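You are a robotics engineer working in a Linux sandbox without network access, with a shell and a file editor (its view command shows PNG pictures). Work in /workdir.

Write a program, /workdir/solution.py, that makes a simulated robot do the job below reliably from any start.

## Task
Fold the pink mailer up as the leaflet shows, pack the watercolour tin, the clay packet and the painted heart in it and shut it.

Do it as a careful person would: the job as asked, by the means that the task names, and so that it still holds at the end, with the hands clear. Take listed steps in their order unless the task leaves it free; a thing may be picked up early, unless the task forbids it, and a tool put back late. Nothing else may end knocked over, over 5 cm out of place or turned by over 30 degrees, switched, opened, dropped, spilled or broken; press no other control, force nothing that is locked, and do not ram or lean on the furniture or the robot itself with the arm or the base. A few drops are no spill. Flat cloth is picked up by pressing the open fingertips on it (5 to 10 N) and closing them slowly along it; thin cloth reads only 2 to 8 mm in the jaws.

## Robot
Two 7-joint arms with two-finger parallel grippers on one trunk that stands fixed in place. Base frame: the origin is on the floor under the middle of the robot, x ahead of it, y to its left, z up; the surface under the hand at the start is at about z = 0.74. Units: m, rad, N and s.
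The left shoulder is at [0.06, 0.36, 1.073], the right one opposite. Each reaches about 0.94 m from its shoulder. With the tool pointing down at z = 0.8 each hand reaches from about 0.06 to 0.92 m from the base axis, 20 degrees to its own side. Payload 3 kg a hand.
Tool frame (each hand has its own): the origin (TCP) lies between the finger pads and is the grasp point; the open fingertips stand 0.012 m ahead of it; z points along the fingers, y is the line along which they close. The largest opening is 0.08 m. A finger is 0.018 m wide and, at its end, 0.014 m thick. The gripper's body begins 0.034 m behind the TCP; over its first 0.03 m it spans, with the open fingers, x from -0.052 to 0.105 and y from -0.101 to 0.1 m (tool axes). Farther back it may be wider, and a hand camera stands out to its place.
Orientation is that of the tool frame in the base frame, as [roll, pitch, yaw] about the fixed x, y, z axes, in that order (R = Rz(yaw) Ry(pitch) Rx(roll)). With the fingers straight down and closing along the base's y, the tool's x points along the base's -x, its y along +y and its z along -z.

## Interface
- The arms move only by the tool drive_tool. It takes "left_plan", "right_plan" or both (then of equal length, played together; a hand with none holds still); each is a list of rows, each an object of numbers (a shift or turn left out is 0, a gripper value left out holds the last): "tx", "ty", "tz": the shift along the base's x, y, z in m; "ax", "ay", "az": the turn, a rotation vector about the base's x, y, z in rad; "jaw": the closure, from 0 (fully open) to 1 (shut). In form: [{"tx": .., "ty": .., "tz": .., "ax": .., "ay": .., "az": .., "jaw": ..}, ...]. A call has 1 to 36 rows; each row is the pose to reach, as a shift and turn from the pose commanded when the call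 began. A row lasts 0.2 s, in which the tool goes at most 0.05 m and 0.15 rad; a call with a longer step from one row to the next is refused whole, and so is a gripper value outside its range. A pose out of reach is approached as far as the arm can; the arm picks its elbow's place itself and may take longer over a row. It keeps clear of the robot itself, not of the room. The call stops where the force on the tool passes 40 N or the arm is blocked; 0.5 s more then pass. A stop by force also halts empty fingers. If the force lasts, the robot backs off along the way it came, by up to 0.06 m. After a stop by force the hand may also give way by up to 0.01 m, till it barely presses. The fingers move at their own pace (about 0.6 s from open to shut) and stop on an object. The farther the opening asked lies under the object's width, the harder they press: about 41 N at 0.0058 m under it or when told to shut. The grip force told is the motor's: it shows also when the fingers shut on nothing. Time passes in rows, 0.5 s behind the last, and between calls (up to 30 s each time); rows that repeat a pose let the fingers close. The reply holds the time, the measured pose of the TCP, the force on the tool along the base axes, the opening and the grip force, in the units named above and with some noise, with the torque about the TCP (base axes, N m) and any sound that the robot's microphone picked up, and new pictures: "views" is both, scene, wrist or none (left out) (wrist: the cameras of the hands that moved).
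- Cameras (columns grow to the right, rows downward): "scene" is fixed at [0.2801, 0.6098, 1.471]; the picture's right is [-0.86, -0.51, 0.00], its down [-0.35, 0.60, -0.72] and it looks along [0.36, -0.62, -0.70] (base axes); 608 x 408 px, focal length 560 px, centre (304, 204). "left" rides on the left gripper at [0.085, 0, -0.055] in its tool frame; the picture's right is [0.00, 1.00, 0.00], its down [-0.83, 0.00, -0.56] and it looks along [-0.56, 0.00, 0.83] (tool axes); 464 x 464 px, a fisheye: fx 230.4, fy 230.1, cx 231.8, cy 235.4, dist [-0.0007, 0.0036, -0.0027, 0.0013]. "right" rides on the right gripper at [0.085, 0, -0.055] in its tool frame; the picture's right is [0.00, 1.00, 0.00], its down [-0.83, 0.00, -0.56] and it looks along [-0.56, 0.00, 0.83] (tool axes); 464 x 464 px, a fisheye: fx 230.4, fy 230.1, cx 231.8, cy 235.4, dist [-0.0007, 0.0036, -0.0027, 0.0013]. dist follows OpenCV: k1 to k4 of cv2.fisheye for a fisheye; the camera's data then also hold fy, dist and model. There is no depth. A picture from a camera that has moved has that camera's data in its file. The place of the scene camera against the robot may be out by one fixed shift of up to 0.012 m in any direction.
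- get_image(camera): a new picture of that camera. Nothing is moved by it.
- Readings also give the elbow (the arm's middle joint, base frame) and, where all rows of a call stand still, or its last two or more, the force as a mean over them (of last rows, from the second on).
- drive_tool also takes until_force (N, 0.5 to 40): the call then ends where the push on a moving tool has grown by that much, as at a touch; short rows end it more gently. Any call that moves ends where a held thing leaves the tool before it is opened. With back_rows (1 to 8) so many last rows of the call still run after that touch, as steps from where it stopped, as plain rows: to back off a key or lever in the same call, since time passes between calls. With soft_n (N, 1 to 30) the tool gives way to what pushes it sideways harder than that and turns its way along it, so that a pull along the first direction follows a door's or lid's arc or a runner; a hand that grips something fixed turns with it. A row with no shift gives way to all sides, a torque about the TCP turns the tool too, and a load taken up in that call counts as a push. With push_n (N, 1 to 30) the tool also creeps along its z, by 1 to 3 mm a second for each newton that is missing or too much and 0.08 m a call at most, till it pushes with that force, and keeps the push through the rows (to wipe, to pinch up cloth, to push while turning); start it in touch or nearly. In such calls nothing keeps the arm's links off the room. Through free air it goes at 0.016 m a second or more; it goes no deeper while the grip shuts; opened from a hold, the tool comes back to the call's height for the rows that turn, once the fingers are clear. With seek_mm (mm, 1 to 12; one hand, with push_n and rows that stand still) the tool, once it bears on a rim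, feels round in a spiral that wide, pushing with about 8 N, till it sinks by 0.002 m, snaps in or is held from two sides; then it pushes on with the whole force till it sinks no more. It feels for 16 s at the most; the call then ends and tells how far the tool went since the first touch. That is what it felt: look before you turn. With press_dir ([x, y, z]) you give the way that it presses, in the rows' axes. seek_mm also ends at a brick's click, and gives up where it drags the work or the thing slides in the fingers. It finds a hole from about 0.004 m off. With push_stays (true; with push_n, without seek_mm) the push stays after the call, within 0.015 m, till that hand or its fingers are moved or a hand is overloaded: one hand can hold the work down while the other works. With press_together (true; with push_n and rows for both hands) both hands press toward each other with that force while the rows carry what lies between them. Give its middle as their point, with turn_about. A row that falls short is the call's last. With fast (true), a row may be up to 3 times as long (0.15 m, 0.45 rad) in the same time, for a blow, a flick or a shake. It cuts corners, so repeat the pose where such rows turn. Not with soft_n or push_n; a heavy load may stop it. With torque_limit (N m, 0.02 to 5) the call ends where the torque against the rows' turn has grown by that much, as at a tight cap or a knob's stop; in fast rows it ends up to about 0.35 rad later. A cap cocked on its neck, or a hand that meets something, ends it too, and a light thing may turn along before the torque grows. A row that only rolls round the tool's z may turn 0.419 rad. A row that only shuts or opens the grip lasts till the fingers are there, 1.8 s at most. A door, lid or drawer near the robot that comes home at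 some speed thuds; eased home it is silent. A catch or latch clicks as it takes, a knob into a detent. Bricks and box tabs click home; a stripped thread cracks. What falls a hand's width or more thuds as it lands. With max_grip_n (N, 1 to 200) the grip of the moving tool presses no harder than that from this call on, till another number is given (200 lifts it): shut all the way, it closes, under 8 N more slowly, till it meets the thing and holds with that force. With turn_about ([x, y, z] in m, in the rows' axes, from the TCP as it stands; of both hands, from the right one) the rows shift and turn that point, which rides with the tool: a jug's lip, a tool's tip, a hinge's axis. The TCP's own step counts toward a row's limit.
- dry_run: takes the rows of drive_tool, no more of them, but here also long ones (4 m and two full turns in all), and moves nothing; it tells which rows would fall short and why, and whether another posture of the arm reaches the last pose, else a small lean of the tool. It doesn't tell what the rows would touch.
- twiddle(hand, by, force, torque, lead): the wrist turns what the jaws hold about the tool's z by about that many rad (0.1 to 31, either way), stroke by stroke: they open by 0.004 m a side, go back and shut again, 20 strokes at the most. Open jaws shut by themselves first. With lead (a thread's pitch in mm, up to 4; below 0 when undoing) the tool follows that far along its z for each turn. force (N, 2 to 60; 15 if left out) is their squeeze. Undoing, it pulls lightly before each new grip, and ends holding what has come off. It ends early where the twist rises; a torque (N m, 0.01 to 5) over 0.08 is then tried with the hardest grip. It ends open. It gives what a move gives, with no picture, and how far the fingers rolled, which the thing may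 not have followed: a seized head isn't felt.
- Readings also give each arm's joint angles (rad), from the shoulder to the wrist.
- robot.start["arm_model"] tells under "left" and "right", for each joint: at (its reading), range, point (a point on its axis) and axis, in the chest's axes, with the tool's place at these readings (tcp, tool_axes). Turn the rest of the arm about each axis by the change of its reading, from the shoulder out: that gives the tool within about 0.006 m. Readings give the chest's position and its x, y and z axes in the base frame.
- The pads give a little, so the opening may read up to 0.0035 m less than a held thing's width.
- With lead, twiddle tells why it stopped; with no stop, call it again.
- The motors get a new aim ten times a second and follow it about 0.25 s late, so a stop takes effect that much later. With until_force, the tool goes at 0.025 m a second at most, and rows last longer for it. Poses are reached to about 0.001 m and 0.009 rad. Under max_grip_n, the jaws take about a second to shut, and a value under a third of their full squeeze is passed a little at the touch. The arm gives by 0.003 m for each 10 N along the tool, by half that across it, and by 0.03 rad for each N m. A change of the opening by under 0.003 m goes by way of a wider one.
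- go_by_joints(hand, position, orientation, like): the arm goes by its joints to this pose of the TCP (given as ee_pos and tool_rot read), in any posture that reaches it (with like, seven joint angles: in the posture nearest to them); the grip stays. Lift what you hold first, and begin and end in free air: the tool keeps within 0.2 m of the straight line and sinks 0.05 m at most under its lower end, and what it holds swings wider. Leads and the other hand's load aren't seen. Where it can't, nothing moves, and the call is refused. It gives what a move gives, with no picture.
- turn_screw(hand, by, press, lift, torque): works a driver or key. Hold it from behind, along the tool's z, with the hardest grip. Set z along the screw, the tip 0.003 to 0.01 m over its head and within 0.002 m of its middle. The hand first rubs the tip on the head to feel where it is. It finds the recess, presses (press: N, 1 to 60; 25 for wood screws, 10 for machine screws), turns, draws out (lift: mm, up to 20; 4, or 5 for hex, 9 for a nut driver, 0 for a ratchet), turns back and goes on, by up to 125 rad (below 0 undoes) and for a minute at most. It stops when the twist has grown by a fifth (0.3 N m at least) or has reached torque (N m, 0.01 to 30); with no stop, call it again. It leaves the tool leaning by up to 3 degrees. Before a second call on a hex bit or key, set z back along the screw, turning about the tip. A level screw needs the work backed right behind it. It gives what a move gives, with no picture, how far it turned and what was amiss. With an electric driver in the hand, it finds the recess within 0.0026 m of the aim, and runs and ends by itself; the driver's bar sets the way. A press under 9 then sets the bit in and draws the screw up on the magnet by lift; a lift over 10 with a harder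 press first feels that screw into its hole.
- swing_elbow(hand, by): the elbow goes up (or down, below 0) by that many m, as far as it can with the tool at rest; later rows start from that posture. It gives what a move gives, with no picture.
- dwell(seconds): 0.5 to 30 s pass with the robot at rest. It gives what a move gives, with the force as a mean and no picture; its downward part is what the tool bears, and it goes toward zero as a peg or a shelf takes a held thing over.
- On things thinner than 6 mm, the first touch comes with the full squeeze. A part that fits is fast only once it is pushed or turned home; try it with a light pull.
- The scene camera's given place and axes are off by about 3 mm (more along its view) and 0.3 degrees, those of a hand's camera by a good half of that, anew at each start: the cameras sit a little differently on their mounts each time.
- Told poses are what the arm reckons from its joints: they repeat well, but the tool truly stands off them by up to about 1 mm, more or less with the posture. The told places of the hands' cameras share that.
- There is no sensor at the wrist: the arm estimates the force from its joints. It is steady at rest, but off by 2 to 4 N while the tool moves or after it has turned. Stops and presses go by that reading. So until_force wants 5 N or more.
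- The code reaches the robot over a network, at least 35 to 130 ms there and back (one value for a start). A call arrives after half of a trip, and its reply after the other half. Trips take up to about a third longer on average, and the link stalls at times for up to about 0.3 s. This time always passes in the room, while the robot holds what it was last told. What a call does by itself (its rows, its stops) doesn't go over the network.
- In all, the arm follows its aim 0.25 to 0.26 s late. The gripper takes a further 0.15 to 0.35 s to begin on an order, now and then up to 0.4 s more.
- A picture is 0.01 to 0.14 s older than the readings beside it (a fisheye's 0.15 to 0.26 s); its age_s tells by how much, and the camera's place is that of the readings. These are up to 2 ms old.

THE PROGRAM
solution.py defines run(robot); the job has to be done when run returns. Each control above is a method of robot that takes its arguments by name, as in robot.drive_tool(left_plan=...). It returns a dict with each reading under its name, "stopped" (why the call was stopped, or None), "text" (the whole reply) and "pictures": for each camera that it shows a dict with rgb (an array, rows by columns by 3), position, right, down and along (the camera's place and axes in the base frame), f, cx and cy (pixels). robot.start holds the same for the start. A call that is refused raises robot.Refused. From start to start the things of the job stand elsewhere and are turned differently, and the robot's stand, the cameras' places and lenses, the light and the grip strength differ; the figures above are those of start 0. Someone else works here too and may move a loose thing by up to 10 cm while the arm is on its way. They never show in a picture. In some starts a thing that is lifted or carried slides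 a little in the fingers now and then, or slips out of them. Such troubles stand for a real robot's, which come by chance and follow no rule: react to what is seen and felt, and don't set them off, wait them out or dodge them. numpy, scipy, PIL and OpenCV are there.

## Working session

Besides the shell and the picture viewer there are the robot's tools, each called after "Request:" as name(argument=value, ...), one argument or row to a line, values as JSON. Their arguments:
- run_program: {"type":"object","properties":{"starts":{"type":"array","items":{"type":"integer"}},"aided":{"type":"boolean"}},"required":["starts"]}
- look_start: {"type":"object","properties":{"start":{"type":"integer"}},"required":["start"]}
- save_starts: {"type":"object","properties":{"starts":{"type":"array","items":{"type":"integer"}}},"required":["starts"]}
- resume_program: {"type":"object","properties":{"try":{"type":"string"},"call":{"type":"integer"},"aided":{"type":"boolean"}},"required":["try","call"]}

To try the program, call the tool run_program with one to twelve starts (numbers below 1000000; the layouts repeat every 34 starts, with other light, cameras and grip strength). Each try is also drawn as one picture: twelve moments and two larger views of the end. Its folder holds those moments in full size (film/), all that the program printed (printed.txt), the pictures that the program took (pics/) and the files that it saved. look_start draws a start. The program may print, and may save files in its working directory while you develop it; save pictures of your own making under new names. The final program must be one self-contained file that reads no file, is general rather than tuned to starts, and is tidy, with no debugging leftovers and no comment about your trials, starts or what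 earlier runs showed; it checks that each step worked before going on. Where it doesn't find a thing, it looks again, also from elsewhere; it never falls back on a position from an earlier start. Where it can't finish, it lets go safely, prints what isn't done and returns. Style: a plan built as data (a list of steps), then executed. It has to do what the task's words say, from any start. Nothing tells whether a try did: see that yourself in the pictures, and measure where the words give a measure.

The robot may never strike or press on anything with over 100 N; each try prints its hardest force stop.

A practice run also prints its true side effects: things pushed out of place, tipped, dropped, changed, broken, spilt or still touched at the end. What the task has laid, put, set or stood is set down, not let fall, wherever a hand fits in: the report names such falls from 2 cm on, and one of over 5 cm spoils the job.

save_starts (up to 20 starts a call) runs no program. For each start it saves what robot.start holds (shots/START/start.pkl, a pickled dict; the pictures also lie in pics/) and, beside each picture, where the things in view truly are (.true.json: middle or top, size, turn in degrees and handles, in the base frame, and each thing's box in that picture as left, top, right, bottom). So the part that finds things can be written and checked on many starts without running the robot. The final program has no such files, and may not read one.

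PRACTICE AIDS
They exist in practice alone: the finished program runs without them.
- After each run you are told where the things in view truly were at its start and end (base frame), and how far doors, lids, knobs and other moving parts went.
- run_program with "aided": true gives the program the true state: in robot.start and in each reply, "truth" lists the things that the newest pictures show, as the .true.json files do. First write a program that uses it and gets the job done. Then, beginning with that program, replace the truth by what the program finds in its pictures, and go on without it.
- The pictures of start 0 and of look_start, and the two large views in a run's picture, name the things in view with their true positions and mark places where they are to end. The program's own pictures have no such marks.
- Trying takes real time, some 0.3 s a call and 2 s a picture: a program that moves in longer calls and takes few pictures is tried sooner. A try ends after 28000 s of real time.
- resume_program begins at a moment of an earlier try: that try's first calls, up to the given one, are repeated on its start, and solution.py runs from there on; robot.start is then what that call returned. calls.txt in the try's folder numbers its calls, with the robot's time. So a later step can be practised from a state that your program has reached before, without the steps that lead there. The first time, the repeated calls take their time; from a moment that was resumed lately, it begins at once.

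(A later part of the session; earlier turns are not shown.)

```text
truly, at the start (base frame, m): pink mailer middle [0.528, 0.169, 0.741], turned -93.0 degrees; watercolour tin middle [0.649, -0.207, 0.754], turned -96.0 degrees; pink mailer inside top [0.532, 0.169, 0.743], turned -93.0 degrees; clay packet middle [0.566, -0.192, 0.754], turned -105.0 degrees; painted heart middle [0.481, -0.178, 0.754], turned -90.0 degrees; pink mailer front wall middle [0.442, 0.173, 0.741], turned to 0.0 degrees (shut 90.0, open 0.0); pink mailer back wall middle [0.613, 0.165, 0.741], turned to -0.0 degrees (shut 90.0, open 0.0); pink mailer right outer wall middle [0.522, 0.049, 0.741], turned to -0.0 degrees (shut 90.0, open 0.0); pink mailer right front ear middle [0.439, 0.064, 0.741], turned to -0.0 degrees (shut 90.0, open 0.0); pink mailer left outer wall middle [0.533, 0.289, 0.741], turned to -0.0 degrees (shut 90.0, open 0.0); pink mailer right back ear middle [0.607, 0.056, 0.741], turned to 0.0 degrees (shut 90.0, open 0.0); pink mailer left front ear middle [0.448, 0.281, 0.741], turned to -0.0 degrees (shut 90.0, open 0.0); pink mailer right wall top middle [0.521, 0.014, 0.741], turned to 0.0 degrees (shut 90.0, open 0.0); pink mailer left back ear middle [0.616, 0.274, 0.741], turned to 0.0 degrees (shut 90.0, open 0.0); gift board middle [0.566, -0.192, 0.743], turned -100.0 degrees; pink mailer left wall top middle [0.534, 0.324, 0.741], turned to 0.0 degrees (shut 90.0, open 0.0)
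truly, at the end (base frame, m): pink mailer left wall top middle [0.477, 0.275, 0.805], turned to 88.9 degrees (shut 90.0, open 0.0); pink mailer right wall top middle [0.477, 0.105, 0.805], turned to 89.1 degrees (shut 90.0, open 0.0); pink mailer left outer wall middle [0.477, 0.279, 0.773], turned to 89.6 degrees (shut 90.0, open 0.0); pink mailer right outer wall middle [0.477, 0.102, 0.773], turned to 89.6 degrees (shut 90.0, open 0.0); pink mailer left inner wall middle [0.477, 0.272, 0.774], turned to 90.4 degrees (shut 90.0, open 0.0); pink mailer right inner wall middle [0.477, 0.109, 0.774], turned to 90.3 degrees (shut 90.0, open 0.0); gift board middle [0.566, -0.192, 0.743], turned -100.0 degrees; pink mailer lid middle [0.477, 0.19, 0.802], turned to 91.3 degrees (shut 90.0, open 0.0); pink mailer tuck flap middle [0.426, 0.19, 0.772], turned to 88.2 degrees (shut 90.0, open 0.0); pink mailer front wall middle [0.421, 0.19, 0.773], turned to 86.8 degrees (shut 90.0, open 0.0); yellow napkin middle [0.808, 0.531, 0.764], its own corners [[0.841, 0.517, 0.744], [0.88, 0.454, 0.751], [0.726, 0.581, 0.741], [0.82, 0.596, 0.74]], 21% lying open
truly, parts that move: pink mailer front wall turns from 90 (shut) to 0 (open) degrees: 0 at the start, 0 to 139.3 on the way, 86.8 at the end; pink mailer back wall turns from 90 (shut) to 0 (open) degrees: -0 at the start, -0 to 91.2 on the way, 91.2 at the end; pink mailer right outer wall turns from 90 (shut) to 0 (open) degrees: -0 at the start, -1.1 to 90.4 on the way, 89.6 at the end; pink mailer right front ear turns from 90 (shut) to 0 (open) degrees: -0 at the start, -6.6 to 129 on the way, 89.4 at the end; pink mailer left outer wall turns from 90 (shut) to 0 (open) degrees: -0 at the start, -0.1 to 90.4 on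 the way, 89.6 at the end; pink mailer right back ear turns from 90 (shut) to 0 (open) degrees: 0 at the start, -3.8 to 125 on the way, 89.4 at the end; pink mailer left front ear turns from 90 (shut) to 0 (open) degrees: -0 at the start, -6.6 to 128.2 on the way, 89.4 at the end; pink mailer right wall top turns from 90 (shut) to 0 (open) degrees: 0 at the start, -5.3 to 96.6 on the way, 89.1 at the end

start 112: the program ran to its end; ended at 543 s after 301 calls; force stops 0; side effects: none; picture: runs/042_start112/film.png
truly, at the start (base frame, m): pink mailer middle [0.638, 0.253, 0.741], turned -86.0 degrees; watercolour tin middle [0.737, -0.113, 0.754], turned -84.0 degrees; pink mailer inside top [0.642, 0.254, 0.743], turned -86.0 degrees; clay packet middle [0.652, -0.116, 0.754], turned -93.0 degrees; painted heart middle [0.567, -0.12, 0.754], turned -78.0 degrees; pink mailer left front ear middle [0.546, 0.355, 0.741], turned to -0.0 degrees (shut 90.0, open 0.0); pink mailer front wall middle [0.553, 0.247, 0.741], turned to 0.0 degrees (shut 90.0, open 0.0); pink mailer left outer wall middle [0.629, 0.373, 0.741], turned to -0.0 degrees (shut 90.0, open 0.0); gift board middle [0.652, -0.116, 0.743], turned -88.0 degrees; pink mailer left wall top middle [0.627, 0.408, 0.741], turned to 0.0 degrees (shut 90.0, open 0.0); pink mailer left inner wall middle [0.624, 0.442, 0.741], turned to 0.0 degrees (shut 90.0, open 0.0); pink mailer right front ear middle [0.562, 0.139, 0.741], turned to -0.0 degrees (shut 90.0, open 0.0); pink mailer left back ear middle [0.714, 0.368, 0.741], turned to 0.0 degrees (shut 90.0, open 0.0); pink mailer back wall middle [0.723, 0.26, 0.741], turned to -0.0 degrees (shut 90.0, open 0.0); pink mailer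 right outer wall middle [0.647, 0.134, 0.741], turned to -0.0 degrees (shut 90.0, open 0.0); pink mailer right wall top middle [0.65, 0.099, 0.741], turned to 0.0 degrees (shut 90.0, open 0.0)
truly, at the end (base frame, m): pink mailer middle [0.57, 0.195, 0.741], turned -89.0 degrees; watercolour tin middle [0.569, 0.245, 0.751], turned -179.0 degrees; clay packet middle [0.57, 0.205, 0.751], turned -179.0 degrees; painted heart middle [0.562, 0.165, 0.751], turned 179.0 degrees; pink mailer left lid wing middle [0.634, 0.297, 0.857], turned to 0.1 degrees (shut 90.0, open 0.0); pink mailer tuck flap middle [0.643, 0.197, 0.936], turned to 1.2 degrees (shut 90.0, open 0.0); pink mailer left wall top middle [0.568, 0.28, 0.805], turned to 88.5 degrees (shut 90.0, open 0.0); pink mailer left back ear middle [0.602, 0.281, 0.774], turned to 89.4 degrees (shut 90.0, open 0.0); pink mailer left outer wall middle [0.568, 0.284, 0.773], turned to 89.5 degrees (shut 90.0, open 0.0); pink mailer left inner wall middle [0.568, 0.277, 0.774], turned to 90.9 degrees (shut 90.0, open 0.0); pink mailer lid middle [0.636, 0.197, 0.856], turned to 0.8 degrees (shut 90.0, open 0.0); pink mailer right lid wing middle [0.638, 0.096, 0.857], turned to 0.0 degrees (shut 90.0, open 0.0); pink mailer back wall middle [0.627, 0.196, 0.773], turned to 83.8 degrees (shut 90.0, open 0.0); pink mailer front wall middle [0.514, 0.194, 0.773], turned to 86.9 degrees (shut 90.0, open 0.0); pink mailer right wall top middle [0.572, 0.11, 0.805], turned to 86.2 degrees (shut 90.0, open 0.0); pink mailer right back ear middle [0.605, 0.111, 0.774], turned to 89.4 degrees (shut 90.0, open 0.0)
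truly, parts that move: pink mailer left front ear turns from 90 (shut) to 0 (open) degrees: -0 at the start, -8.2 to 128.6 on the way, 89.4 at the end; pink mailer front wall turns from 90 (shut) to 0 (open) degrees: 0 at the start, 0 to 140.4 on the way, 86.9 at the end; pink mailer left outer wall turns from 90 (shut) to 0 (open) degrees: -0 at the start, -0.1 to 90.4 on the way, 89.5 at the end; pink mailer left wall top turns from 90 (shut) to 0 (open) degrees: 0 at the start, -0.5 to 90.6 on the way, 88.5 at the end; pink mailer left inner wall turns from 90 (shut) to 0 (open) degrees: 0 at the start, 0 to 109.1 on the way, 90.9 at the end; pink mailer right front ear turns from 90 (shut) to 0 (open) degrees: -0 at the start, -8.2 to 130.9 on the way, 89.4 at the end; pink mailer left back ear turns from 90 (shut) to 0 (open) degrees: 0 at the start, -1.3 to 123.5 on the way, 89.4 at the end; pink mailer back wall turns from 90 (shut) to 0 (open) degrees: -0 at the start, -0 to 91.2 on the way, 83.8 at the end

start 113: the program ran to its end; ended at 617 s after 306 calls; force stops 0; side effects: none; picture: runs/042_start113/film.png
truly, at the start (base frame, m): pink mailer middle [0.575, 0.171, 0.741], turned -95.0 degrees; watercolour tin middle [0.696, -0.204, 0.754], turned -78.0 degrees; pink mailer inside top [0.579, 0.171, 0.743], turned -95.0 degrees; clay packet middle [0.611, -0.215, 0.754], turned -87.0 degrees; painted heart middle [0.526, -0.228, 0.754], turned -72.0 degrees; gift board middle [0.611, -0.215, 0.743], turned -82.0 degrees; pink mailer front wall middle [0.49, 0.179, 0.741], turned to 0.0 degrees (shut 90.0, open 0.0); pink mailer left front ear middle [0.502, 0.287, 0.741], turned to -0.0 degrees (shut 90.0, open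 0.0); pink mailer left outer wall middle [0.586, 0.29, 0.741], turned to -0.0 degrees (shut 90.0, open 0.0); pink mailer left wall top middle [0.59, 0.325, 0.741], turned to 0.0 degrees (shut 90.0, open 0.0); pink mailer right front ear middle [0.481, 0.071, 0.741], turned to -0.0 degrees (shut 90.0, open 0.0); pink mailer right inner wall middle [0.557, -0.017, 0.741], turned to 0.0 degrees (shut 90.0, open 0.0); pink mailer left inner wall middle [0.593, 0.359, 0.741], turned to 0.0 degrees (shut 90.0, open 0.0); pink mailer right outer wall middle [0.564, 0.052, 0.741], turned to -0.0 degrees (shut 90.0, open 0.0); pink mailer back wall middle [0.66, 0.163, 0.741], turned to -0.0 degrees (shut 90.0, open 0.0); flower centre middle [0.493, -0.535, 0.747], turned 0.0 degrees
truly, at the end (base frame, m): pink mailer left wall top middle [0.499, 0.246, 0.805], turned to 88.9 degrees (shut 90.0, open 0.0); pink mailer right wall top middle [0.505, 0.076, 0.805], turned to 88.3 degrees (shut 90.0, open 0.0); pink mailer left outer wall middle [0.499, 0.25, 0.773], turned to 89.6 degrees (shut 90.0, open 0.0); pink mailer right outer wall middle [0.505, 0.073, 0.773], turned to 89.6 degrees (shut 90.0, open 0.0); pink mailer left inner wall middle [0.499, 0.243, 0.774], turned to 90.4 degrees (shut 90.0, open 0.0); pink mailer right inner wall middle [0.505, 0.08, 0.774], turned to 91.0 degrees (shut 90.0, open 0.0); pink mailer lid middle [0.502, 0.161, 0.802], turned to 91.3 degrees (shut 90.0, open 0.0); gift board middle [0.611, -0.215, 0.743], turned -82.0 degrees; pink mailer front wall middle [0.447, 0.159, 0.773], turned to 86.8 degrees (shut 90.0, open 0.0); yellow napkin middle [0.858, 0.531, 0.764], its own corners [[0.891, 0.517, 0.744], [0.93, 0.454, 0.751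], [0.776, 0.581, 0.741], [0.87, 0.596, 0.74]], 21% lying open
truly, parts that move: pink mailer front wall turns from 90 (shut) to 0 (open) degrees: 0 at the start, 0 to 139.6 on the way, 86.8 at the end; pink mailer left front ear turns from 90 (shut) to 0 (open) degrees: -0 at the start, -6.7 to 128.4 on the way, 89.4 at the end; pink mailer left outer wall turns from 90 (shut) to 0 (open) degrees: -0 at the start, -0.1 to 90.4 on the way, 89.6 at the end; pink mailer left wall top turns from 90 (shut) to 0 (open) degrees: 0 at the start, -0.5 to 93.5 on the way, 88.9 at the end; pink mailer right front ear turns from 90 (shut) to 0 (open) degrees: -0 at the start, -6.7 to 128 on the way, 89.4 at the end; pink mailer right inner wall turns from 90 (shut) to 0 (open) degrees: 0 at the start, -0.9 to 112 on the way, 91 at the end; pink mailer left inner wall turns from 90 (shut) to 0 (open) degrees: 0 at the start, 0 to 108 on the way, 90.4 at the end; pink mailer right outer wall turns from 90 (shut) to 0 (open) degrees: -0 at the start, -0.1 to 90.4 on the way, 89.6 at the end

start 114: the program ran to its end; ended at 648 s after 314 calls; force stops 0; side effects: none; picture: runs/042_start114/film.png
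truly, at the start (base frame, m): pink mailer middle [0.563, 0.175, 0.741], turned -90.0 degrees; watercolour tin middle [0.652, -0.154, 0.754], turned -84.0 degrees; pink mailer inside top [0.567, 0.175, 0.743], turned -90.0 degrees; clay packet middle [0.567, -0.158, 0.754], turned -93.0 degrees; painted heart middle [0.482, -0.162, 0.754], turned -78.0 degrees; gift board middle [0.567, -0.158, 0.743], turned -88.0 degrees; pink mailer right inner wall middle [0.563, -0.014, 0.741], turned to 0.0 degrees (shut 90.0, open 0.0); pink mailer right wall top middle [0.563, 0.02, 0.741], turned to 0.0 degrees (shut 90.0, open 0.0); pink mailer back wall middle [0.649, 0.175, 0.741], turned to -0.0 degrees (shut 90.0, open 0.0); pink mailer left back ear middle [0.647, 0.284, 0.741], turned to 0.0 degrees (shut 90.0, open 0.0); pink mailer left outer wall middle [0.563, 0.295, 0.741], turned to -0.0 degrees (shut 90.0, open 0.0); pink mailer lid middle [0.732, 0.175, 0.741], turned to -0.0 degrees (shut 90.0, open 0.0); pink mailer left lid wing middle [0.733, 0.275, 0.741], turned to 0.0 degrees (shut 90.0, open 0.0); pink mailer right outer wall middle [0.563, 0.055, 0.741], turned to -0.0 degrees (shut 90.0, open 0.0); pink mailer left wall top middle [0.563, 0.33, 0.741], turned to 0.0 degrees (shut 90.0, open 0.0); pink mailer right back ear middle [0.647, 0.066, 0.741], turned to 0.0 degrees (shut 90.0, open 0.0)
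truly, at the end (base frame, m): pink mailer right wall top middle [0.496, 0.11, 0.805], turned to 87.7 degrees (shut 90.0, open 0.0); pink mailer left wall top middle [0.492, 0.281, 0.805], turned to 88.1 degrees (shut 90.0, open 0.0); pink mailer right outer wall middle [0.496, 0.107, 0.773], turned to 89.6 degrees (shut 90.0, open 0.0); pink mailer left outer wall middle [0.492, 0.284, 0.773], turned to 89.6 degrees (shut 90.0, open 0.0); pink mailer right inner wall middle [0.496, 0.114, 0.774], turned to 91.7 degrees (shut 90.0, open 0.0); pink mailer left inner wall middle [0.492, 0.277, 0.774], turned to 91.2 degrees (shut 90.0, open 0.0); gift board middle [0.567, -0.158, 0.743], turned -88.0 degrees; pink mailer lid middle [0.494, 0.195, 0.802], turned to 91.3 degrees (shut 90.0, open 0.0); pink mailer tuck flap middle [0.442, 0.194, 0.772], turned to 88.2 degrees (shut 90.0, open 0.0); pink mailer front wall middle [0.438, 0.194, 0.773], turned to 86.6 degrees (shut 90.0, open 0.0); yellow napkin middle [0.808, 0.581, 0.764], its own corners [[0.841, 0.567, 0.744], [0.88, 0.504, 0.751], [0.726, 0.631, 0.741], [0.82, 0.646, 0.74]], 21% lying open
truly, parts that move: pink mailer right inner wall turns from 90 (shut) to 0 (open) degrees: 0 at the start, -0.3 to 114.7 on the way, 91.7 at the end; pink mailer right wall top turns from 90 (shut) to 0 (open) degrees: 0 at the start, -0.6 to 96.4 on the way, 87.7 at the end; pink mailer back wall turns from 90 (shut) to 0 (open) degrees: -0 at the start, -0 to 91.2 on the way, 91.2 at the end; pink mailer left back ear turns from 90 (shut) to 0 (open) degrees: 0 at the start, -1.4 to 124.5 on the way, 89.5 at the end; pink mailer left outer wall turns from 90 (shut) to 0 (open) degrees: -0 at the start, -0.2 to 90.3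 on the way, 89.6 at the end; pink mailer lid turns from 90 (shut) to 0 (open) degrees: -0 at the start, -2.6 to 91.3 on the way, 91.3 at the end; pink mailer left lid wing turns from 90 (shut) to 0 (open) degrees: 0 at the start, -0.3 to 129.6 on the way, 89 at the end; pink mailer right outer wall turns from 90 (shut) to 0 (open) degrees: -0 at the start, -0.2 to 90.4 on the way, 89.6 at the end

start 115: the program ran to its end; ended at 664 s after 329 calls; force stops 0; side effects: none; picture: runs/042_start115/film.png
truly, at the start (base frame, m): pink mailer middle [0.561, 0.107, 0.741], turned -86.0 degrees; watercolour tin middle [0.701, -0.244, 0.754], turned -88.0 degrees; pink mailer inside top [0.565, 0.107, 0.743], turned -86.0 degrees; clay packet middle [0.616, -0.242, 0.754], turned -97.0 degrees; painted heart middle [0.53, -0.239, 0.754], turned -82.0 degrees; pink mailer back wall middle [0.647, 0.113, 0.741], turned to -0.0 degrees (shut 90.0, open 0.0); pink mailer left back ear middle [0.637, 0.222, 0.741], turned to 0.0 degrees (shut 90.0, open 0.0); pink mailer lid middle [0.73, 0.12, 0.741], turned to -0.0 degrees (shut 90.0, open 0.0); pink mailer right back ear middle [0.653, 0.005, 0.741], turned to 0.0 degrees (shut 90.0, open 0.0); pink mailer left outer wall middle [0.552, 0.226, 0.741], turned to -0.0 degrees (shut 90.0, open 0.0); pink mailer right outer wall middle [0.57, -0.013, 0.741], turned to -0.0 degrees (shut 90.0, open 0.0); pink mailer front wall middle [0.476, 0.1, 0.741], turned to 0.0 degrees (shut 90.0, open 0.0); pink mailer left lid wing middle [0.723, 0.219, 0.741], turned to 0.0 degrees (shut 90.0, open 0.0); pink mailer left wall top middle [0.55, 0.261, 0.741], turned to 0.0 degrees (shut 90.0, open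 0.0); pink mailer right lid wing middle [0.738, 0.02, 0.741], turned to 0.0 degrees (shut 90.0, open 0.0); pink mailer left front ear middle [0.469, 0.209, 0.741], turned to -0.0 degrees (shut 90.0, open 0.0)
truly, at the end (base frame, m): pink mailer right wall top middle [0.525, 0.044, 0.805], turned to 88.8 degrees (shut 90.0, open 0.0); pink mailer left wall top middle [0.507, 0.214, 0.805], turned to 88.8 degrees (shut 90.0, open 0.0); pink mailer right outer wall middle [0.525, 0.041, 0.773], turned to 89.6 degrees (shut 90.0, open 0.0); pink mailer left outer wall middle [0.507, 0.217, 0.773], turned to 89.6 degrees (shut 90.0, open 0.0); pink mailer right inner wall middle [0.524, 0.048, 0.774], turned to 90.5 degrees (shut 90.0, open 0.0); pink mailer left inner wall middle [0.508, 0.21, 0.774], turned to 90.6 degrees (shut 90.0, open 0.0); gift board middle [0.616, -0.242, 0.743], turned -92.0 degrees; pink mailer lid middle [0.516, 0.129, 0.802], turned to 91.3 degrees (shut 90.0, open 0.0); pink mailer tuck flap middle [0.465, 0.124, 0.772], turned to 88.2 degrees (shut 90.0, open 0.0); pink mailer front wall middle [0.461, 0.124, 0.773], turned to 87.0 degrees (shut 90.0, open 0.0); yellow napkin middle [0.858, 0.481, 0.764], its own corners [[0.891, 0.467, 0.744], [0.93, 0.404, 0.751], [0.776, 0.531, 0.741], [0.87, 0.546, 0.74]], 21% lying open
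truly, parts that move: pink mailer back wall turns from 90 (shut) to 0 (open) degrees: -0 at the start, -0 to 91.2 on the way, 91.2 at the end; pink mailer left back ear turns from 90 (shut) to 0 (open) degrees: 0 at the start, -1.3 to 127.4 on the way, 89.4 at the end; pink mailer lid turns from 90 (shut) to 0 (open) degrees: -0 at the start, -3 to 91.3 on the way, 91.3 at the end; pink mailer right back ear turns from 90 (shut) to 0 (open) degrees: 0 at the start, -1.9 to 125.8 on the way, 89.5 at the end; pink mailer left outer wall turns from 90 (shut) to 0 (open) degrees: -0 at the start, -0.1 to 90.4 on the way, 89.6 at the end; pink mailer right outer wall turns from 90 (shut) to 0 (open) degrees: -0 at the start, -1.2 to 90.4 on the way, 89.6 at the end; pink mailer front wall turns from 90 (shut) to 0 (open) degrees: 0 at the start, 0 to 140.4 on the way, 87 at the end; pink mailer left lid wing turns from 90 (shut) to 0 (open) degrees: 0 at the start, -0.7 to 130.9 on the way, 89 at the end

start 116: the program ran to its end; ended at 729 s after 354 calls; force stops 0; side effects: none; picture: runs/042_start116/film.png
truly, at the start (base frame, m): pink mailer middle [0.524, 0.156, 0.741], turned -83.0 degrees; watercolour tin middle [0.63, -0.203, 0.754], turned -81.0 degrees; pink mailer inside top [0.528, 0.157, 0.743], turned -83.0 degrees; clay packet middle [0.546, -0.211, 0.754], turned -90.0 degrees; painted heart middle [0.46, -0.219, 0.754], turned -75.0 degrees; pink mailer back wall middle [0.609, 0.167, 0.741], turned to -0.0 degrees (shut 90.0, open 0.0); pink mailer lid middle [0.692, 0.178, 0.741], turned to -0.0 degrees (shut 90.0, open 0.0); pink mailer left lid wing middle [0.68, 0.277, 0.741], turned to 0.0 degrees (shut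 90.0, open 0.0); pink mailer left back ear middle [0.594, 0.275, 0.741], turned to 0.0 degrees (shut 90.0, open 0.0); pink mailer right lid wing middle [0.706, 0.079, 0.741], turned to 0.0 degrees (shut 90.0, open 0.0); pink mailer tuck flap middle [0.772, 0.188, 0.741], turned to -0.0 degrees (shut 90.0, open 0.0); pink mailer right back ear middle [0.622, 0.059, 0.741], turned to 0.0 degrees (shut 90.0, open 0.0); pink mailer left outer wall middle [0.509, 0.275, 0.741], turned to -0.0 degrees (shut 90.0, open 0.0); gift board middle [0.546, -0.211, 0.743], turned -85.0 degrees; pink mailer right outer wall middle [0.54, 0.037, 0.741], turned to -0.0 degrees (shut 90.0, open 0.0); pink mailer left wall top middle [0.504, 0.31, 0.741], turned to 0.0 degrees (shut 90.0, open 0.0)
truly, at the end (base frame, m): pink mailer middle [0.471, 0.165, 0.741], turned -87.0 degrees; pink mailer right wall top middle [0.476, 0.08, 0.805], turned to 89.3 degrees (shut 90.0, open 0.0); pink mailer left wall top middle [0.466, 0.25, 0.805], turned to 88.0 degrees (shut 90.0, open 0.0); pink mailer right outer wall middle [0.476, 0.077, 0.773], turned to 89.6 degrees (shut 90.0, open 0.0); pink mailer left outer wall middle [0.466, 0.253, 0.773], turned to 89.6 degrees (shut 90.0, open 0.0); pink mailer right inner wall middle [0.476, 0.084, 0.774], turned to 90.1 degrees (shut 90.0, open 0.0); pink mailer left inner wall middle [0.467, 0.246, 0.774], turned to 91.4 degrees (shut 90.0, open 0.0); gift board middle [0.546, -0.211, 0.743], turned -85.0 degrees; pink mailer lid middle [0.472, 0.165, 0.802], turned to 91.3 degrees (shut 90.0, open 0.0); pink mailer tuck flap middle [0.42, 0.162, 0.772], turned to 88.2 degrees (shut 90.0, open 0.0); pink mailer front wall middle [0.416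, 0.162, 0.773], turned to 86.8 degrees (shut 90.0, open 0.0); yellow napkin middle [0.808, 0.531, 0.764], its own corners [[0.841, 0.517, 0.744], [0.88, 0.454, 0.751], [0.726, 0.581, 0.741], [0.82, 0.596, 0.74]], 21% lying open
truly, parts that move: pink mailer back wall turns from 90 (shut) to 0 (open) degrees: -0 at the start, -0 to 91 on the way, 83.9 at the end; pink mailer lid turns from 90 (shut) to 0 (open) degrees: -0 at the start, -2.7 to 91.3 on the way, 91.3 at the end; pink mailer left lid wing turns from 90 (shut) to 0 (open) degrees: 0 at the start, 0 to 127.4 on the way, 89 at the end; pink mailer left back ear turns from 90 (shut) to 0 (open) degrees: 0 at the start, -1.3 to 123.3 on the way, 89.4 at the end; pink mailer right lid wing turns from 90 (shut) to 0 (open) degrees: 0 at the start, 0 to 130.6 on the way, 89 at the end; pink mailer tuck flap turns from 90 (shut) to 0 (open) degrees: -0 at the start, -0 to 134.2 on the way, 88.2 at the end; pink mailer right back ear turns from 90 (shut) to 0 (open) degrees: 0 at the start, -1.1 to 127.5 on the way, 89.5 at the end; pink mailer left outer wall turns from 90 (shut) to 0 (open) degrees: -0 at the start, -0.1 to 90.4 on the way, 89.6 at the end
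```

```bash
cd /workdir && python dev/S.py 042 | sed -E 's/\| 1[012]:box [^|]*@[^|]*//g; s/\| 1[012]:held (0\.[7-9].|1\.00) -?[0-3] //g' | cut -c1-1500
```

```text
02:24
042_start101 | 7:!! 148 drive 487 ['heard: click, click'] | RT=91/89 | 8:!! 173 drive 487 ['heard: click, click'] | LT=91/90 | clay=0.71 e3 | 11:held 0.28 -5 | 11:MOVED 224 clay packet [ -1.  29. -83.] | lid=87/91 | 17:PRINT 303 The mailer is folded, packed and shut. | 17:END 645.1
042_start102 | 7:!! 149 drive 487 ['heard: click, click'] | RT=91/89 | 8:!! 174 drive 487 ['heard: click, click'] | LT=83/89 | 11:held 0.60 2 | 11:MOVED 227 clay packet [  0.  30. -85.] | lid=98 | 17:PRINT 311 The mailer is folded, packed and shut. | 17:END 641.7
042_start103 | 7:!! 149 drive 487 ['heard: click, click'] | RT=91/88 | 8:!! 175 drive 487 ['heard: click, click'] | LT=87/90 | 11:MOVED 215 clay packet [ 84. -19.   0.] | 11:PRINT 215 the clay is no longer under the hand | 11:held 0.68 -2 | 11:MOVED 248 clay packet [ -3.  30. -84.] | lid=98/91 | 17:PRINT 331 The mailer is folded, packed and shut. | 17:END 639.9
042_start106 | 7:!! 148 drive 487 ['heard: click, click'] | RT=91/89 | 8:!! 173 drive 487 ['heard: click, click'] | LT=91/90 | 11:held 0.58 -1 | 11:MOVED 226 clay packet [  1.  31. -84.] | 12:MOVED 238 painted heart [90.  9.  0.] | 12:PRINT 238 the heart is no longer under the hand | lid=85/91 | 17:PRINT 325 The mailer is folded, packed and shut. | 17:END 654.5
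042_start109 | 4:fit q=0.71 0s x=566.3(-1.0) y=183.9(+1.7) floor=1.5(+0.4) tipped=0/0 back=77 | 7:!! 148 drive 487 ['heard: click, click'] | RT=91/88 | 8:!! 173 drive 487 ['heard: click, click'] | LT=91/89 | 11:!! 216 drive 487 ['stopped in row 2 (right hand): the held thing left the tool; the commanded pose is now the measured one'] | 11:PRINT 219 the clay slipped from the fingers | 11:MOVED 252 clay packet [ -1.  31. -85.] | lid=87/91 | 17:PRINT 331 The mailer is folded, packed and shut. | 17:END 651.7
042_start110 | 7:!! 152 drive 487 ['heard: click, click'] | RT=91/88 | 8:!! 177 drive 487 ['heard: click, click'] | LT=91/89 | 11:MOVED 229 clay packet [  0.  30. -84.] | 16:MOVED 297 watercolour tin [-13.   0.   0.] | lid=89 | 17:PRINT 309 The mailer is folded, packed and shut. | 17:END 646.4
042_start111 | 4:PRINT 82 the back panel stands at 24 degrees | 4:front=82 tipped=25 | 7:!! 174 drive 487 ['heard: click, click'] | RT=91/90 | 8:!! 199 drive 487 ['heard: click, click'] | LT=91/89 | 10:held 0.91 4 | 11:MOVED 238 clay packet [61.  2.  0.] | 11:PRINT 238 the clay is no longer under the hand | 11:MOVED 267 clay packet [ -3.  29. -84.] | lid=98/91 | 17:PRINT 346 The mailer is folded, packed and shut. | 17:END 690.8
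042_start112 | 7:!! 148 drive 487 ['heard: click, click'] | RT=91/86 | 8:!! 173 drive 487 ['heard: click, click'] | LT=91/89 | 11:MOVED 232 clay packet [ -1.  30. -85.] | 13:!! 262 drive 487 ['right hand out of reach, approached as far as the arm can: row 11 (row 11: the arm is stretched; short by 0.016 m and 0.0 rad)'] | 13:PRINT 262 a pose was out of reach | 13:LT=88 LBE=89 LO=90 LI=91 LFE=89 back=84 front=87 RT=86 x=570 y=195 | 13:!! 273 drive 487 ['right hand out of reach, approached as far as the arm can: row 11 (row 11: the arm is stretched; short by 0.02 m and 0.0 rad)'] | 13:PRINT 273 a pose was out of reach | 13:LT=88 LBE=89 LO=90 LI=91 LFE=89 back=84 front=87 RT=86 RBE=89 RI=93 RO=90 RFE=89 x=570 y=195 | 13:!! 284 drive 487 ['right hand out of reach, approached as far as the arm can: row 11 (row 11: the arm is stretched; short by 0.012 m and 0.0 rad)'] | 13:PRINT 284 a pose was out of reach | 13:LT=88 LBE=89 LO=90 LI=91 LFE=89 back=84 front=87 RT=86 RBE=89 RI=93 RO=90 x=570 y=195 | 13:!! 295 drive 487 ['right hand out of reach, approached as far as the arm can: row 11 (row 11: the arm is stretched; short by 0.02 m and 0.0 rad)'] | 13:PRINT 295 a pose was out of reach | 13:LT=88 LBE=89 LO=90 LI=91 LFE=89 back=84 front=87 RT=86 RBE=89 RI=93 RO=90 RFE=89 x=570 y=195 | 13:PRINT 301 fold the tuck flap; fold the left wing; fold the right wing; lower the wings into the box; tuck the lid in | 13:END 542.5
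042_start113 | 7:!! 149 drive 487 ['heard: click, click'] | RT=91/89 | 8:!! 174 drive 487 ['heard: click, click'] | LT=91/89 | 11:held 0.21 -0 | 11:MOVED 226 clay packet [ -2.  29. -84.] | lid=87/91 | 17:PRINT 306 The mailer is folded, packed and shut. | 17:END 617.2
042_start114 | 7:!! 147 drive 487 ['stopped in row 3 (right hand): the held thing left the tool; the commanded pose is now the measured one'] | 7:!! 151 drive 487 ['heard: click, click'] | RT=91/89 | 8:!! 176 drive 487 ['heard: click, click'] | LT=91/89 | 10:held 0.94 4 | 11:MOVED 235 clay packet [ -1.  31. -84.] | 16:MOVED 302 watercolour tin [-12.   1.   0.] | 16:MOVED 302 clay packet [-12.   1.   0.] | lid=87 | 17:PRINT 314 The mailer is folded, packed and shut. | 17:END 648.3
042_start115 | 4:PRINT 81 the back panel stands at 24 degrees | 4:front=83 tipped=24 | 7:!! 172 drive 487 ['heard: click, click'] | RT=90/89 | 8:!! 197 drive 487 ['heard: click, click'] | LT=91/89 | 11:held 0.56 -1 | 11:MOVED 249 clay packet [  0.  30. -83.] | lid=86/91 | 17:PRINT 329 The mailer is folded, packed and shut. | 17:END 664.1
042_start116 | 4:PRINT 82 the back panel stands at 25 degrees | 4:tipped=25 | 4:PRINT 106 the back panel stands at 26 degrees | 4:tipped=24 | 7:!! 198 drive 487 ['heard: click, click'] | RT=91/90 | 8:!! 223 drive 487 ['heard: click, click'] | LT=91/89 | 11:held 0.51 -6 | 11:MOVED 275 clay packet [ -1.  31. -83.] | 12:held 0.90 -4 | lid=86/91 | 17:PRINT 354 The mailer is folded, packed and shut. | 17:END 728.9
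```

```bash
cd /workdir && grep -n -A3 "^[234] " runs/042_start116/log.txt | cut -c1-200; awk '$1>=60 && $1<=130' runs/042_start116/q.txt | sed 's/ Q .*//' | cut -c1-170; ls runs/042_start116/film
```

```text
7:2 start the front and back creases call=32 t=44.0
8-   fit q=0.91 0s x=491.9(-0.6) y=172.6(+1.1) floor=0.9(-0.2) tipped=0/0 front=42 back=25
9:3 raise the front wall call=54 t=86.3
10-   fit q=0.92 0s x=493.7 y=171.3 floor=0.2 tipped=25/25 front=84
11:4 raise the back wall call=68 t=119.9
12-   fit q=0.90 0s x=492.7 y=169.0 floor=0.2 tipped=25/25 back=25
13-   PRINT 82 the back panel stands at 25 degrees
14-      tipped=25
60 drive:487 t=99.8 [464.7 113.2  47.5] F[-8  1  3] g0.0 | [496.7  -8.4  16.9] F[-5  2 19] g80.0
61 raise_front:727 t=110.5 [465.6 113.1  47. ] F[-6  1  2] g0.0 | [496.7  -8.4  16.9] F[-5  2 19] g80.0
62 drive:487 t=112.9 [385.  111.7  64. ] F[-2  0 -3] g0.0 | [496.8  -8.4  16.9] F[-5  2 19] g80.0
63 drive:487 t=115.7 [449.  325.5 141.2] F[-1  1 -3] g0.0 | [496.8  -8.4  16.9] F[-6  4 19] g80.0
64 drive:487 t=117.6 [449.7 325.1 140.9] F[-2  1 -3] g0.0 | [494.   -9.9  91.9] F[-3  3 -3] g80.0
65 drive:487 t=118.8 [469.2 406.4 201. ] F[-2  0 -2] g80.0 | [476.6 -62.  200.9] F[-2  3 -4] g80.0
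66 views:536 t=119.9 [468.8 406.1 201. ] F[-2  0 -2] g80.0 | [476.3 -61.7 201.1] F[-4  2 -3] g80.0
69 drive:487 t=122.2 [468.9 406.2 201. ] F[-2  1 -2] g80.0 | [493.9  -9.1  25.5] F[-4  5 -2] g80.0
70 drive:487 t=123.7 [468.7 406.1 201.1] F[-2  1 -2] g80.0 | [495.3  -9.9  19.2] F[-6  2 10] g79.7
71 drive:487 t=124.7 [468.7 406.1 201.1] F[-2  1 -2] g80.0 | [495.  -10.   18.4] F[-6  1 14] g79.7
72 drive:487 t=125.6 [468.5 406.2 201.3] F[-2  1 -2] g80.0 | [494.8  -9.7  17.6] F[-7  3 20] g79.7
73 drive:487 t=130.2 [773.9 213.3  74.2] F[-1  0 -1] g0.0 | [494.9  -9.8  17.5] F[-8  2 18] g79.7
74 drive:487 t=136.1 [396.8 210.9 134.2] F[ 0 -2  0] g0.0 | [495.1  -9.9  17.5] F[-8  3 19] g79.7
75 raise_back:751 t=146.7 [397.  210.9 134.4] F[ 0 -2  0] g0.0 | [495.4 -10.   17.5] F[-6  3 17] g79.7
76 drive:487 t=151.0 [561.3 390.4 281.8] F[ 0 -1  0] g0.0 | [495.6 -10.   17.4] F[-6  2 19] g79.7
77 drive:487 t=153.0 [561.9 390.2 281.2] F[ 0  0 -1] g0.0 | [493.1 -11.8  92.6] F[-5  3 -2] g80.0
78 drive:487 t=156.9 [473.3 406.3 200.6] F[-4  0 -3] g79.4 | [475.  -62.8 201.2] F[-2  2 -4] g80.0
79 untwist:517 t=158.2 [473.5 406.3 200.5] F[-3  0 -4] g79.4 | [475.  -62.8 201.1] F[-3  2 -1] g80.0
80 views:536 t=159.2 [473.5 406.3 200.6] F[-3  0 -4] g79.4 | [475.  -62.9 201.1] F[-3  2  0] g80.0
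83 views:536 t=161.0 [473.4 406.3 200.6] F[-3  0 -4] g79.4 | [475.  -62.9 201.1] F[-4  2 -1] g80.0
87 drive:487 t=164.1 [473.  430.3 266.1] F[-2  0 -3] g79.4 | [474.9 -62.8 201.1] F[-2  2 -3] g80.0
88 drive:487 t=166.6 [473.1 430.1 266. ] F[-2  1 -3] g79.4 | [474.6 -86.7 266.7] F[-2  2 -2] g80.0
89 drive:487 t=167.8 [472.3 403.1 201.3] F[-3  0 -3] g79.4 | [473.7 -64.9 202. ] F[-4  0 -2] g80.0
90 views:536 t=168.9 [471.9 403.1 201.5] F[-3  0 -3] g79.4 | [473.6 -64.9 202. ] F[-2  1 -2] g80.0
93 drive:487 t=171.2 [471.8 403.2 201.6] F[-4  1 -3] g79.4 | [493.4 -12.4  25.5] F[-4  2 -1] g80.0
94 drive:487 t=172.6 [471.6 403.1 201.5] F[-4  0 -3] g79.4 | [493.8 -11.6  19.1] F[-6  1 10] g79.7
95 drive:487 t=173.6 [471.5 403.1 201.6] F[-4  0 -3] g79.4 | [493.8 -11.4  18.3] F[-8  1 14] g79.7
96 drive:487 t=174.6 [471.5 403.1 201.6] F[-4  0 -3] g79.4 | [493.5 -11.3  17.6] F[-6 -1 20] g79.7
97 drive:487 t=178.6 [770.9 210.1  77.1] F[-1 -2 -1] g0.0 | [493.6 -11.3  17.5] F[-5  1 18] g79.7
98 drive:487 t=184.3 [396.1 209.3 133.7] F[ 0  0 -1] g0.0 | [493.7 -11.2  17.5] F[-5  0 18] g79.7
99 raise_back:751 t=194.9 [396.3 209.  134. ] F[ 0 -1 -1] g0.0 | [493.9 -11.1  17.5] F[-5  0 18] g79.7
100 drive:487 t=199.3 [560.6 389.  281.2] F[-1 -2 -1] g0.0 | [494.  -11.1  17.4] F[-4  1 18] g80.0
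101 drive:487 t=201.1 [561. 389. 281.] F[ 0 -2 -2] g0.0 | [491.  -13.1  91.3] F[-2  2 -2] g80.0
102 drive:487 t=205.1 [470.9 403.8 201.7] F[-3  0 -3] g80.0 | [473.4 -64.  201.7] F[-3  1 -2] g80.0
103 untwist:517 t=206.5 [471.3 403.6 201.9] F[-3  0 -4] g80.0 | [473.4 -64.1 201.6] F[-3  2 -3] g80.0
104 views:536 t=207.8 [471.  403.8 201.9] F[-3  0 -4] g80.0 | [473.4 -64.  201.6] F[-3  3 -3] g80.0
107 views:536 t=209.7 [471.  403.8 201.9] F[-3  0 -4] g80.0 | [473.4 -64.  201.6] F[-3  3 -3] g80.0
111 drive:487 t=212.7 [471.5 428.1 267.6] F[-3 -1 -3] g80.0 | [473.4 -64.  201.6] F[-4  2 -1] g80.0
112 drive:487 t=215.3 [471.5 427.8 267.6] F[-3  0 -3] g80.0 | [473.8 -88.1 267.9] F[-2  3 -2] g80.0
113 drive:487 t=216.3 [470.4 402.3 201.4] F[-2 -1 -2] g80.0 | [471.4 -64.7 201.7] F[-2  3 -2] g80.0
114 views:536 t=217.4 [470.5 402.3 201.4] F[-2 -1 -3] g80.0 | [471.4 -64.9 201.3] F[-3  1 -2] g80.0
117 drive:487 t=219.7 [470.4 402.3 201.1] F[-2 -1 -3] g80.0 | [490.7 -13.1  24.9] F[-3  3 -2] g80.0
118 drive:487 t=221.1 [470.3 402.2 201.2] F[-2 -1 -3] g80.0 | [491.8 -12.7  17.9] F[-6  0  7] g80.0
119 drive:487 t=222.1 [470.3 402.2 201.1] F[-2 -1 -3] g80.0 | [491.7 -12.8  16.1] F[-6  2  8] g79.7
120 drive:487 t=223.1 [470.2 402.2 201.2] F[-2 -1 -3] g80.0 | [491.7 -12.8  15.7] F[-6  1 15] g79.4
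121 drive:487 t=227.1 [769.9 208.5  76.9] F[ 1 -1  0] g0.0 | [491.8 -12.7  15.7] F[-6 -1 14] g79.7
122 drive:487 t=232.9 [394.5 209.4 134.5] F[ 1 -1  1] g0.0 | [491.4 -12.8  15.7] F[-5  1 15] g80.0
123 raise_back:751 t=243.5 [394.6 209.4 134.5] F[ 1 -1  2] g0.0 | [491.4 -12.8  15.7] F[-5  2 15] g80.0
124 drive:487 t=247.2 [558.8 389.7 282.2] F[-1 -1  0] g0.0 | [491.5 -12.8  15.7] F[-7  1 17] g80.0
125 drive:487 t=249.1 [559.  389.4 280.9] F[-1 -1  0] g0.0 | [489.5 -13.9  92. ] F[-4  2 -1] g80.0
126 drive:487 t=252.2 [470.9 402.2 200.1] F[-2  0 -3] g80.0 | [471.9 -65.1 201.4] F[-3  2 -4] g80.0
127 untwist:517 t=253.7 [471.  402.3 200.5] F[-3  0 -3] g80.0 | [471.3 -65.  201.2] F[-4  2 -2] g80.0
128 untwist:517 t=255.0 [471.  402.1 200.6] F[-3  0 -3] g80.0 | [471.1 -65.1 201.3] F[-3  2 -1] g80.0
129 views:536 t=256.1 [471.1 402.3 200.4] F[-2  0 -4] g80.0 | [471.2 -65.  201.2] F[-2  2 -2] g80.0
00_0s.png
01_30s.png
02_67s.png
03_91s.png
04_125s.png
05_161s.png
06_222s.png
07_291s.png
08_364s.png
09_454s.png
10_628s.png
11_729s.png
```

```bash
cd /workdir && for d in runs/04[12]*; do echo -n "$(basename $d | cut -c10-) "; grep -A1 -E "^[23] " $d/log.txt | grep -oE "tipped=[-0-9/]+|back=[0-9/]+| x=[0-9.]+" | tr '\n' ' '; grep -A1 -E "^4 " $d/log.txt | grep -oE " x=[0-9.]+|back=[0-9/]+" | tr '\n' ' '; echo; done; awk '$1>=69 && $1<=75' runs/042_start113/q.txt | sed 's/ Q .*//' | cut -c1-170
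```

```text
100  x=519.0 tipped=0/0 back=25  x=521.5 tipped=0/0  x=520.8 back=78 
101  x=565.7 tipped=-0/0 back=27  x=567.7 tipped=0/0  x=567.5 back=79 
102  x=494.4 tipped=-0/0 back=25  x=496.1 tipped=-0/0  x=495.6 back=78 
103  x=564.7 tipped=0/0 back=25 
104  x=519.3 tipped=0/0 back=25  x=521.9 tipped=0/0  x=522.1 back=78 
105  x=493.2 tipped=0/0 back=25 
106  x=493.3 tipped=0/0 back=24 
108  x=567.2 tipped=0/0 back=24 
109  x=565.4 tipped=0/0 back=25 
110  x=494.3 tipped=0/0 back=24  x=496.0 tipped=-0/0  x=496.0 back=76 
111  x=491.4 tipped=0/0 back=24  x=492.8 tipped=0/0  x=492.5 back=77 
112 
101  x=565.0 tipped=-0/0 back=26  x=567.0 tipped=0/0  x=565.6 back=80 
102  x=493.6 tipped=-0/0 back=24  x=496.9 tipped=25/25  x=497.7 back=77 
103  x=566.0 tipped=0/0 back=25  x=568.3 tipped=25/25  x=568.5 back=77 
106  x=494.1 tipped=0/0 back=25  x=496.9 tipped=0/0  x=496.6 back=78 
109  x=563.7 tipped=0/0 back=25  x=566.3 tipped=25/25  x=566.3 back=77 
110  x=493.1 tipped=0/0 back=24  x=494.9 tipped=0/0  x=495.0 back=76 
111  x=490.0 tipped=0/0 back=24  x=492.3 tipped=25/25  x=492.5 back=24 
112  x=564.5 tipped=1/0 back=25  x=566.0 tipped=-0/0  x=565.9 back=78 
113  x=518.2 tipped=0/0 back=25  x=521.4 tipped=25/24  x=520.5 back=78 
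114  x=496.1 tipped=-0/0 back=24  x=499.5 tipped=24/25  x=499.7 back=77 
115  x=519.8 tipped=0/0 back=24  x=522.0 tipped=24/24  x=522.3 back=24 
116  x=491.9 tipped=0/0 back=25  x=493.7 tipped=25/25  x=492.7 back=25 
69 drive:487 t=121.7 [496.1 404.3 200.9] F[4 0 1] g79.4 | [520.1 -11.2  18.5] F[-3  1 10] g80.0
70 drive:487 t=122.7 [496.1 404.3 200.9] F[4 0 1] g79.4 | [520.1 -11.2  17.3] F[-1  0 12] g80.0
71 drive:487 t=123.6 [495.9 404.4 200.9] F[4 0 1] g79.4 | [519.9 -11.3  16.1] F[ 1  2 17] g79.8
72 drive:487 t=128.1 [802.7 207.4  71.7] F[2 0 0] g0.0 | [519.9 -11.3  16.1] F[-1  2 18] g79.8
73 drive:487 t=133.8 [425.7 209.8 134.2] F[1 1 2] g0.0 | [519.  -11.3  16.1] F[-1  0 17] g80.0
74 raise_back:751 t=144.4 [425.9 209.8 134.5] F[1 0 2] g0.0 | [519.  -11.3  16.1] F[-1 -1 17] g80.0
75 drive:487 t=148.7 [592.2 387.1 282.3] F[-1  0  0] g0.0 | [519.1 -11.3  16.1] F[-3 -2 20] g80.0
```

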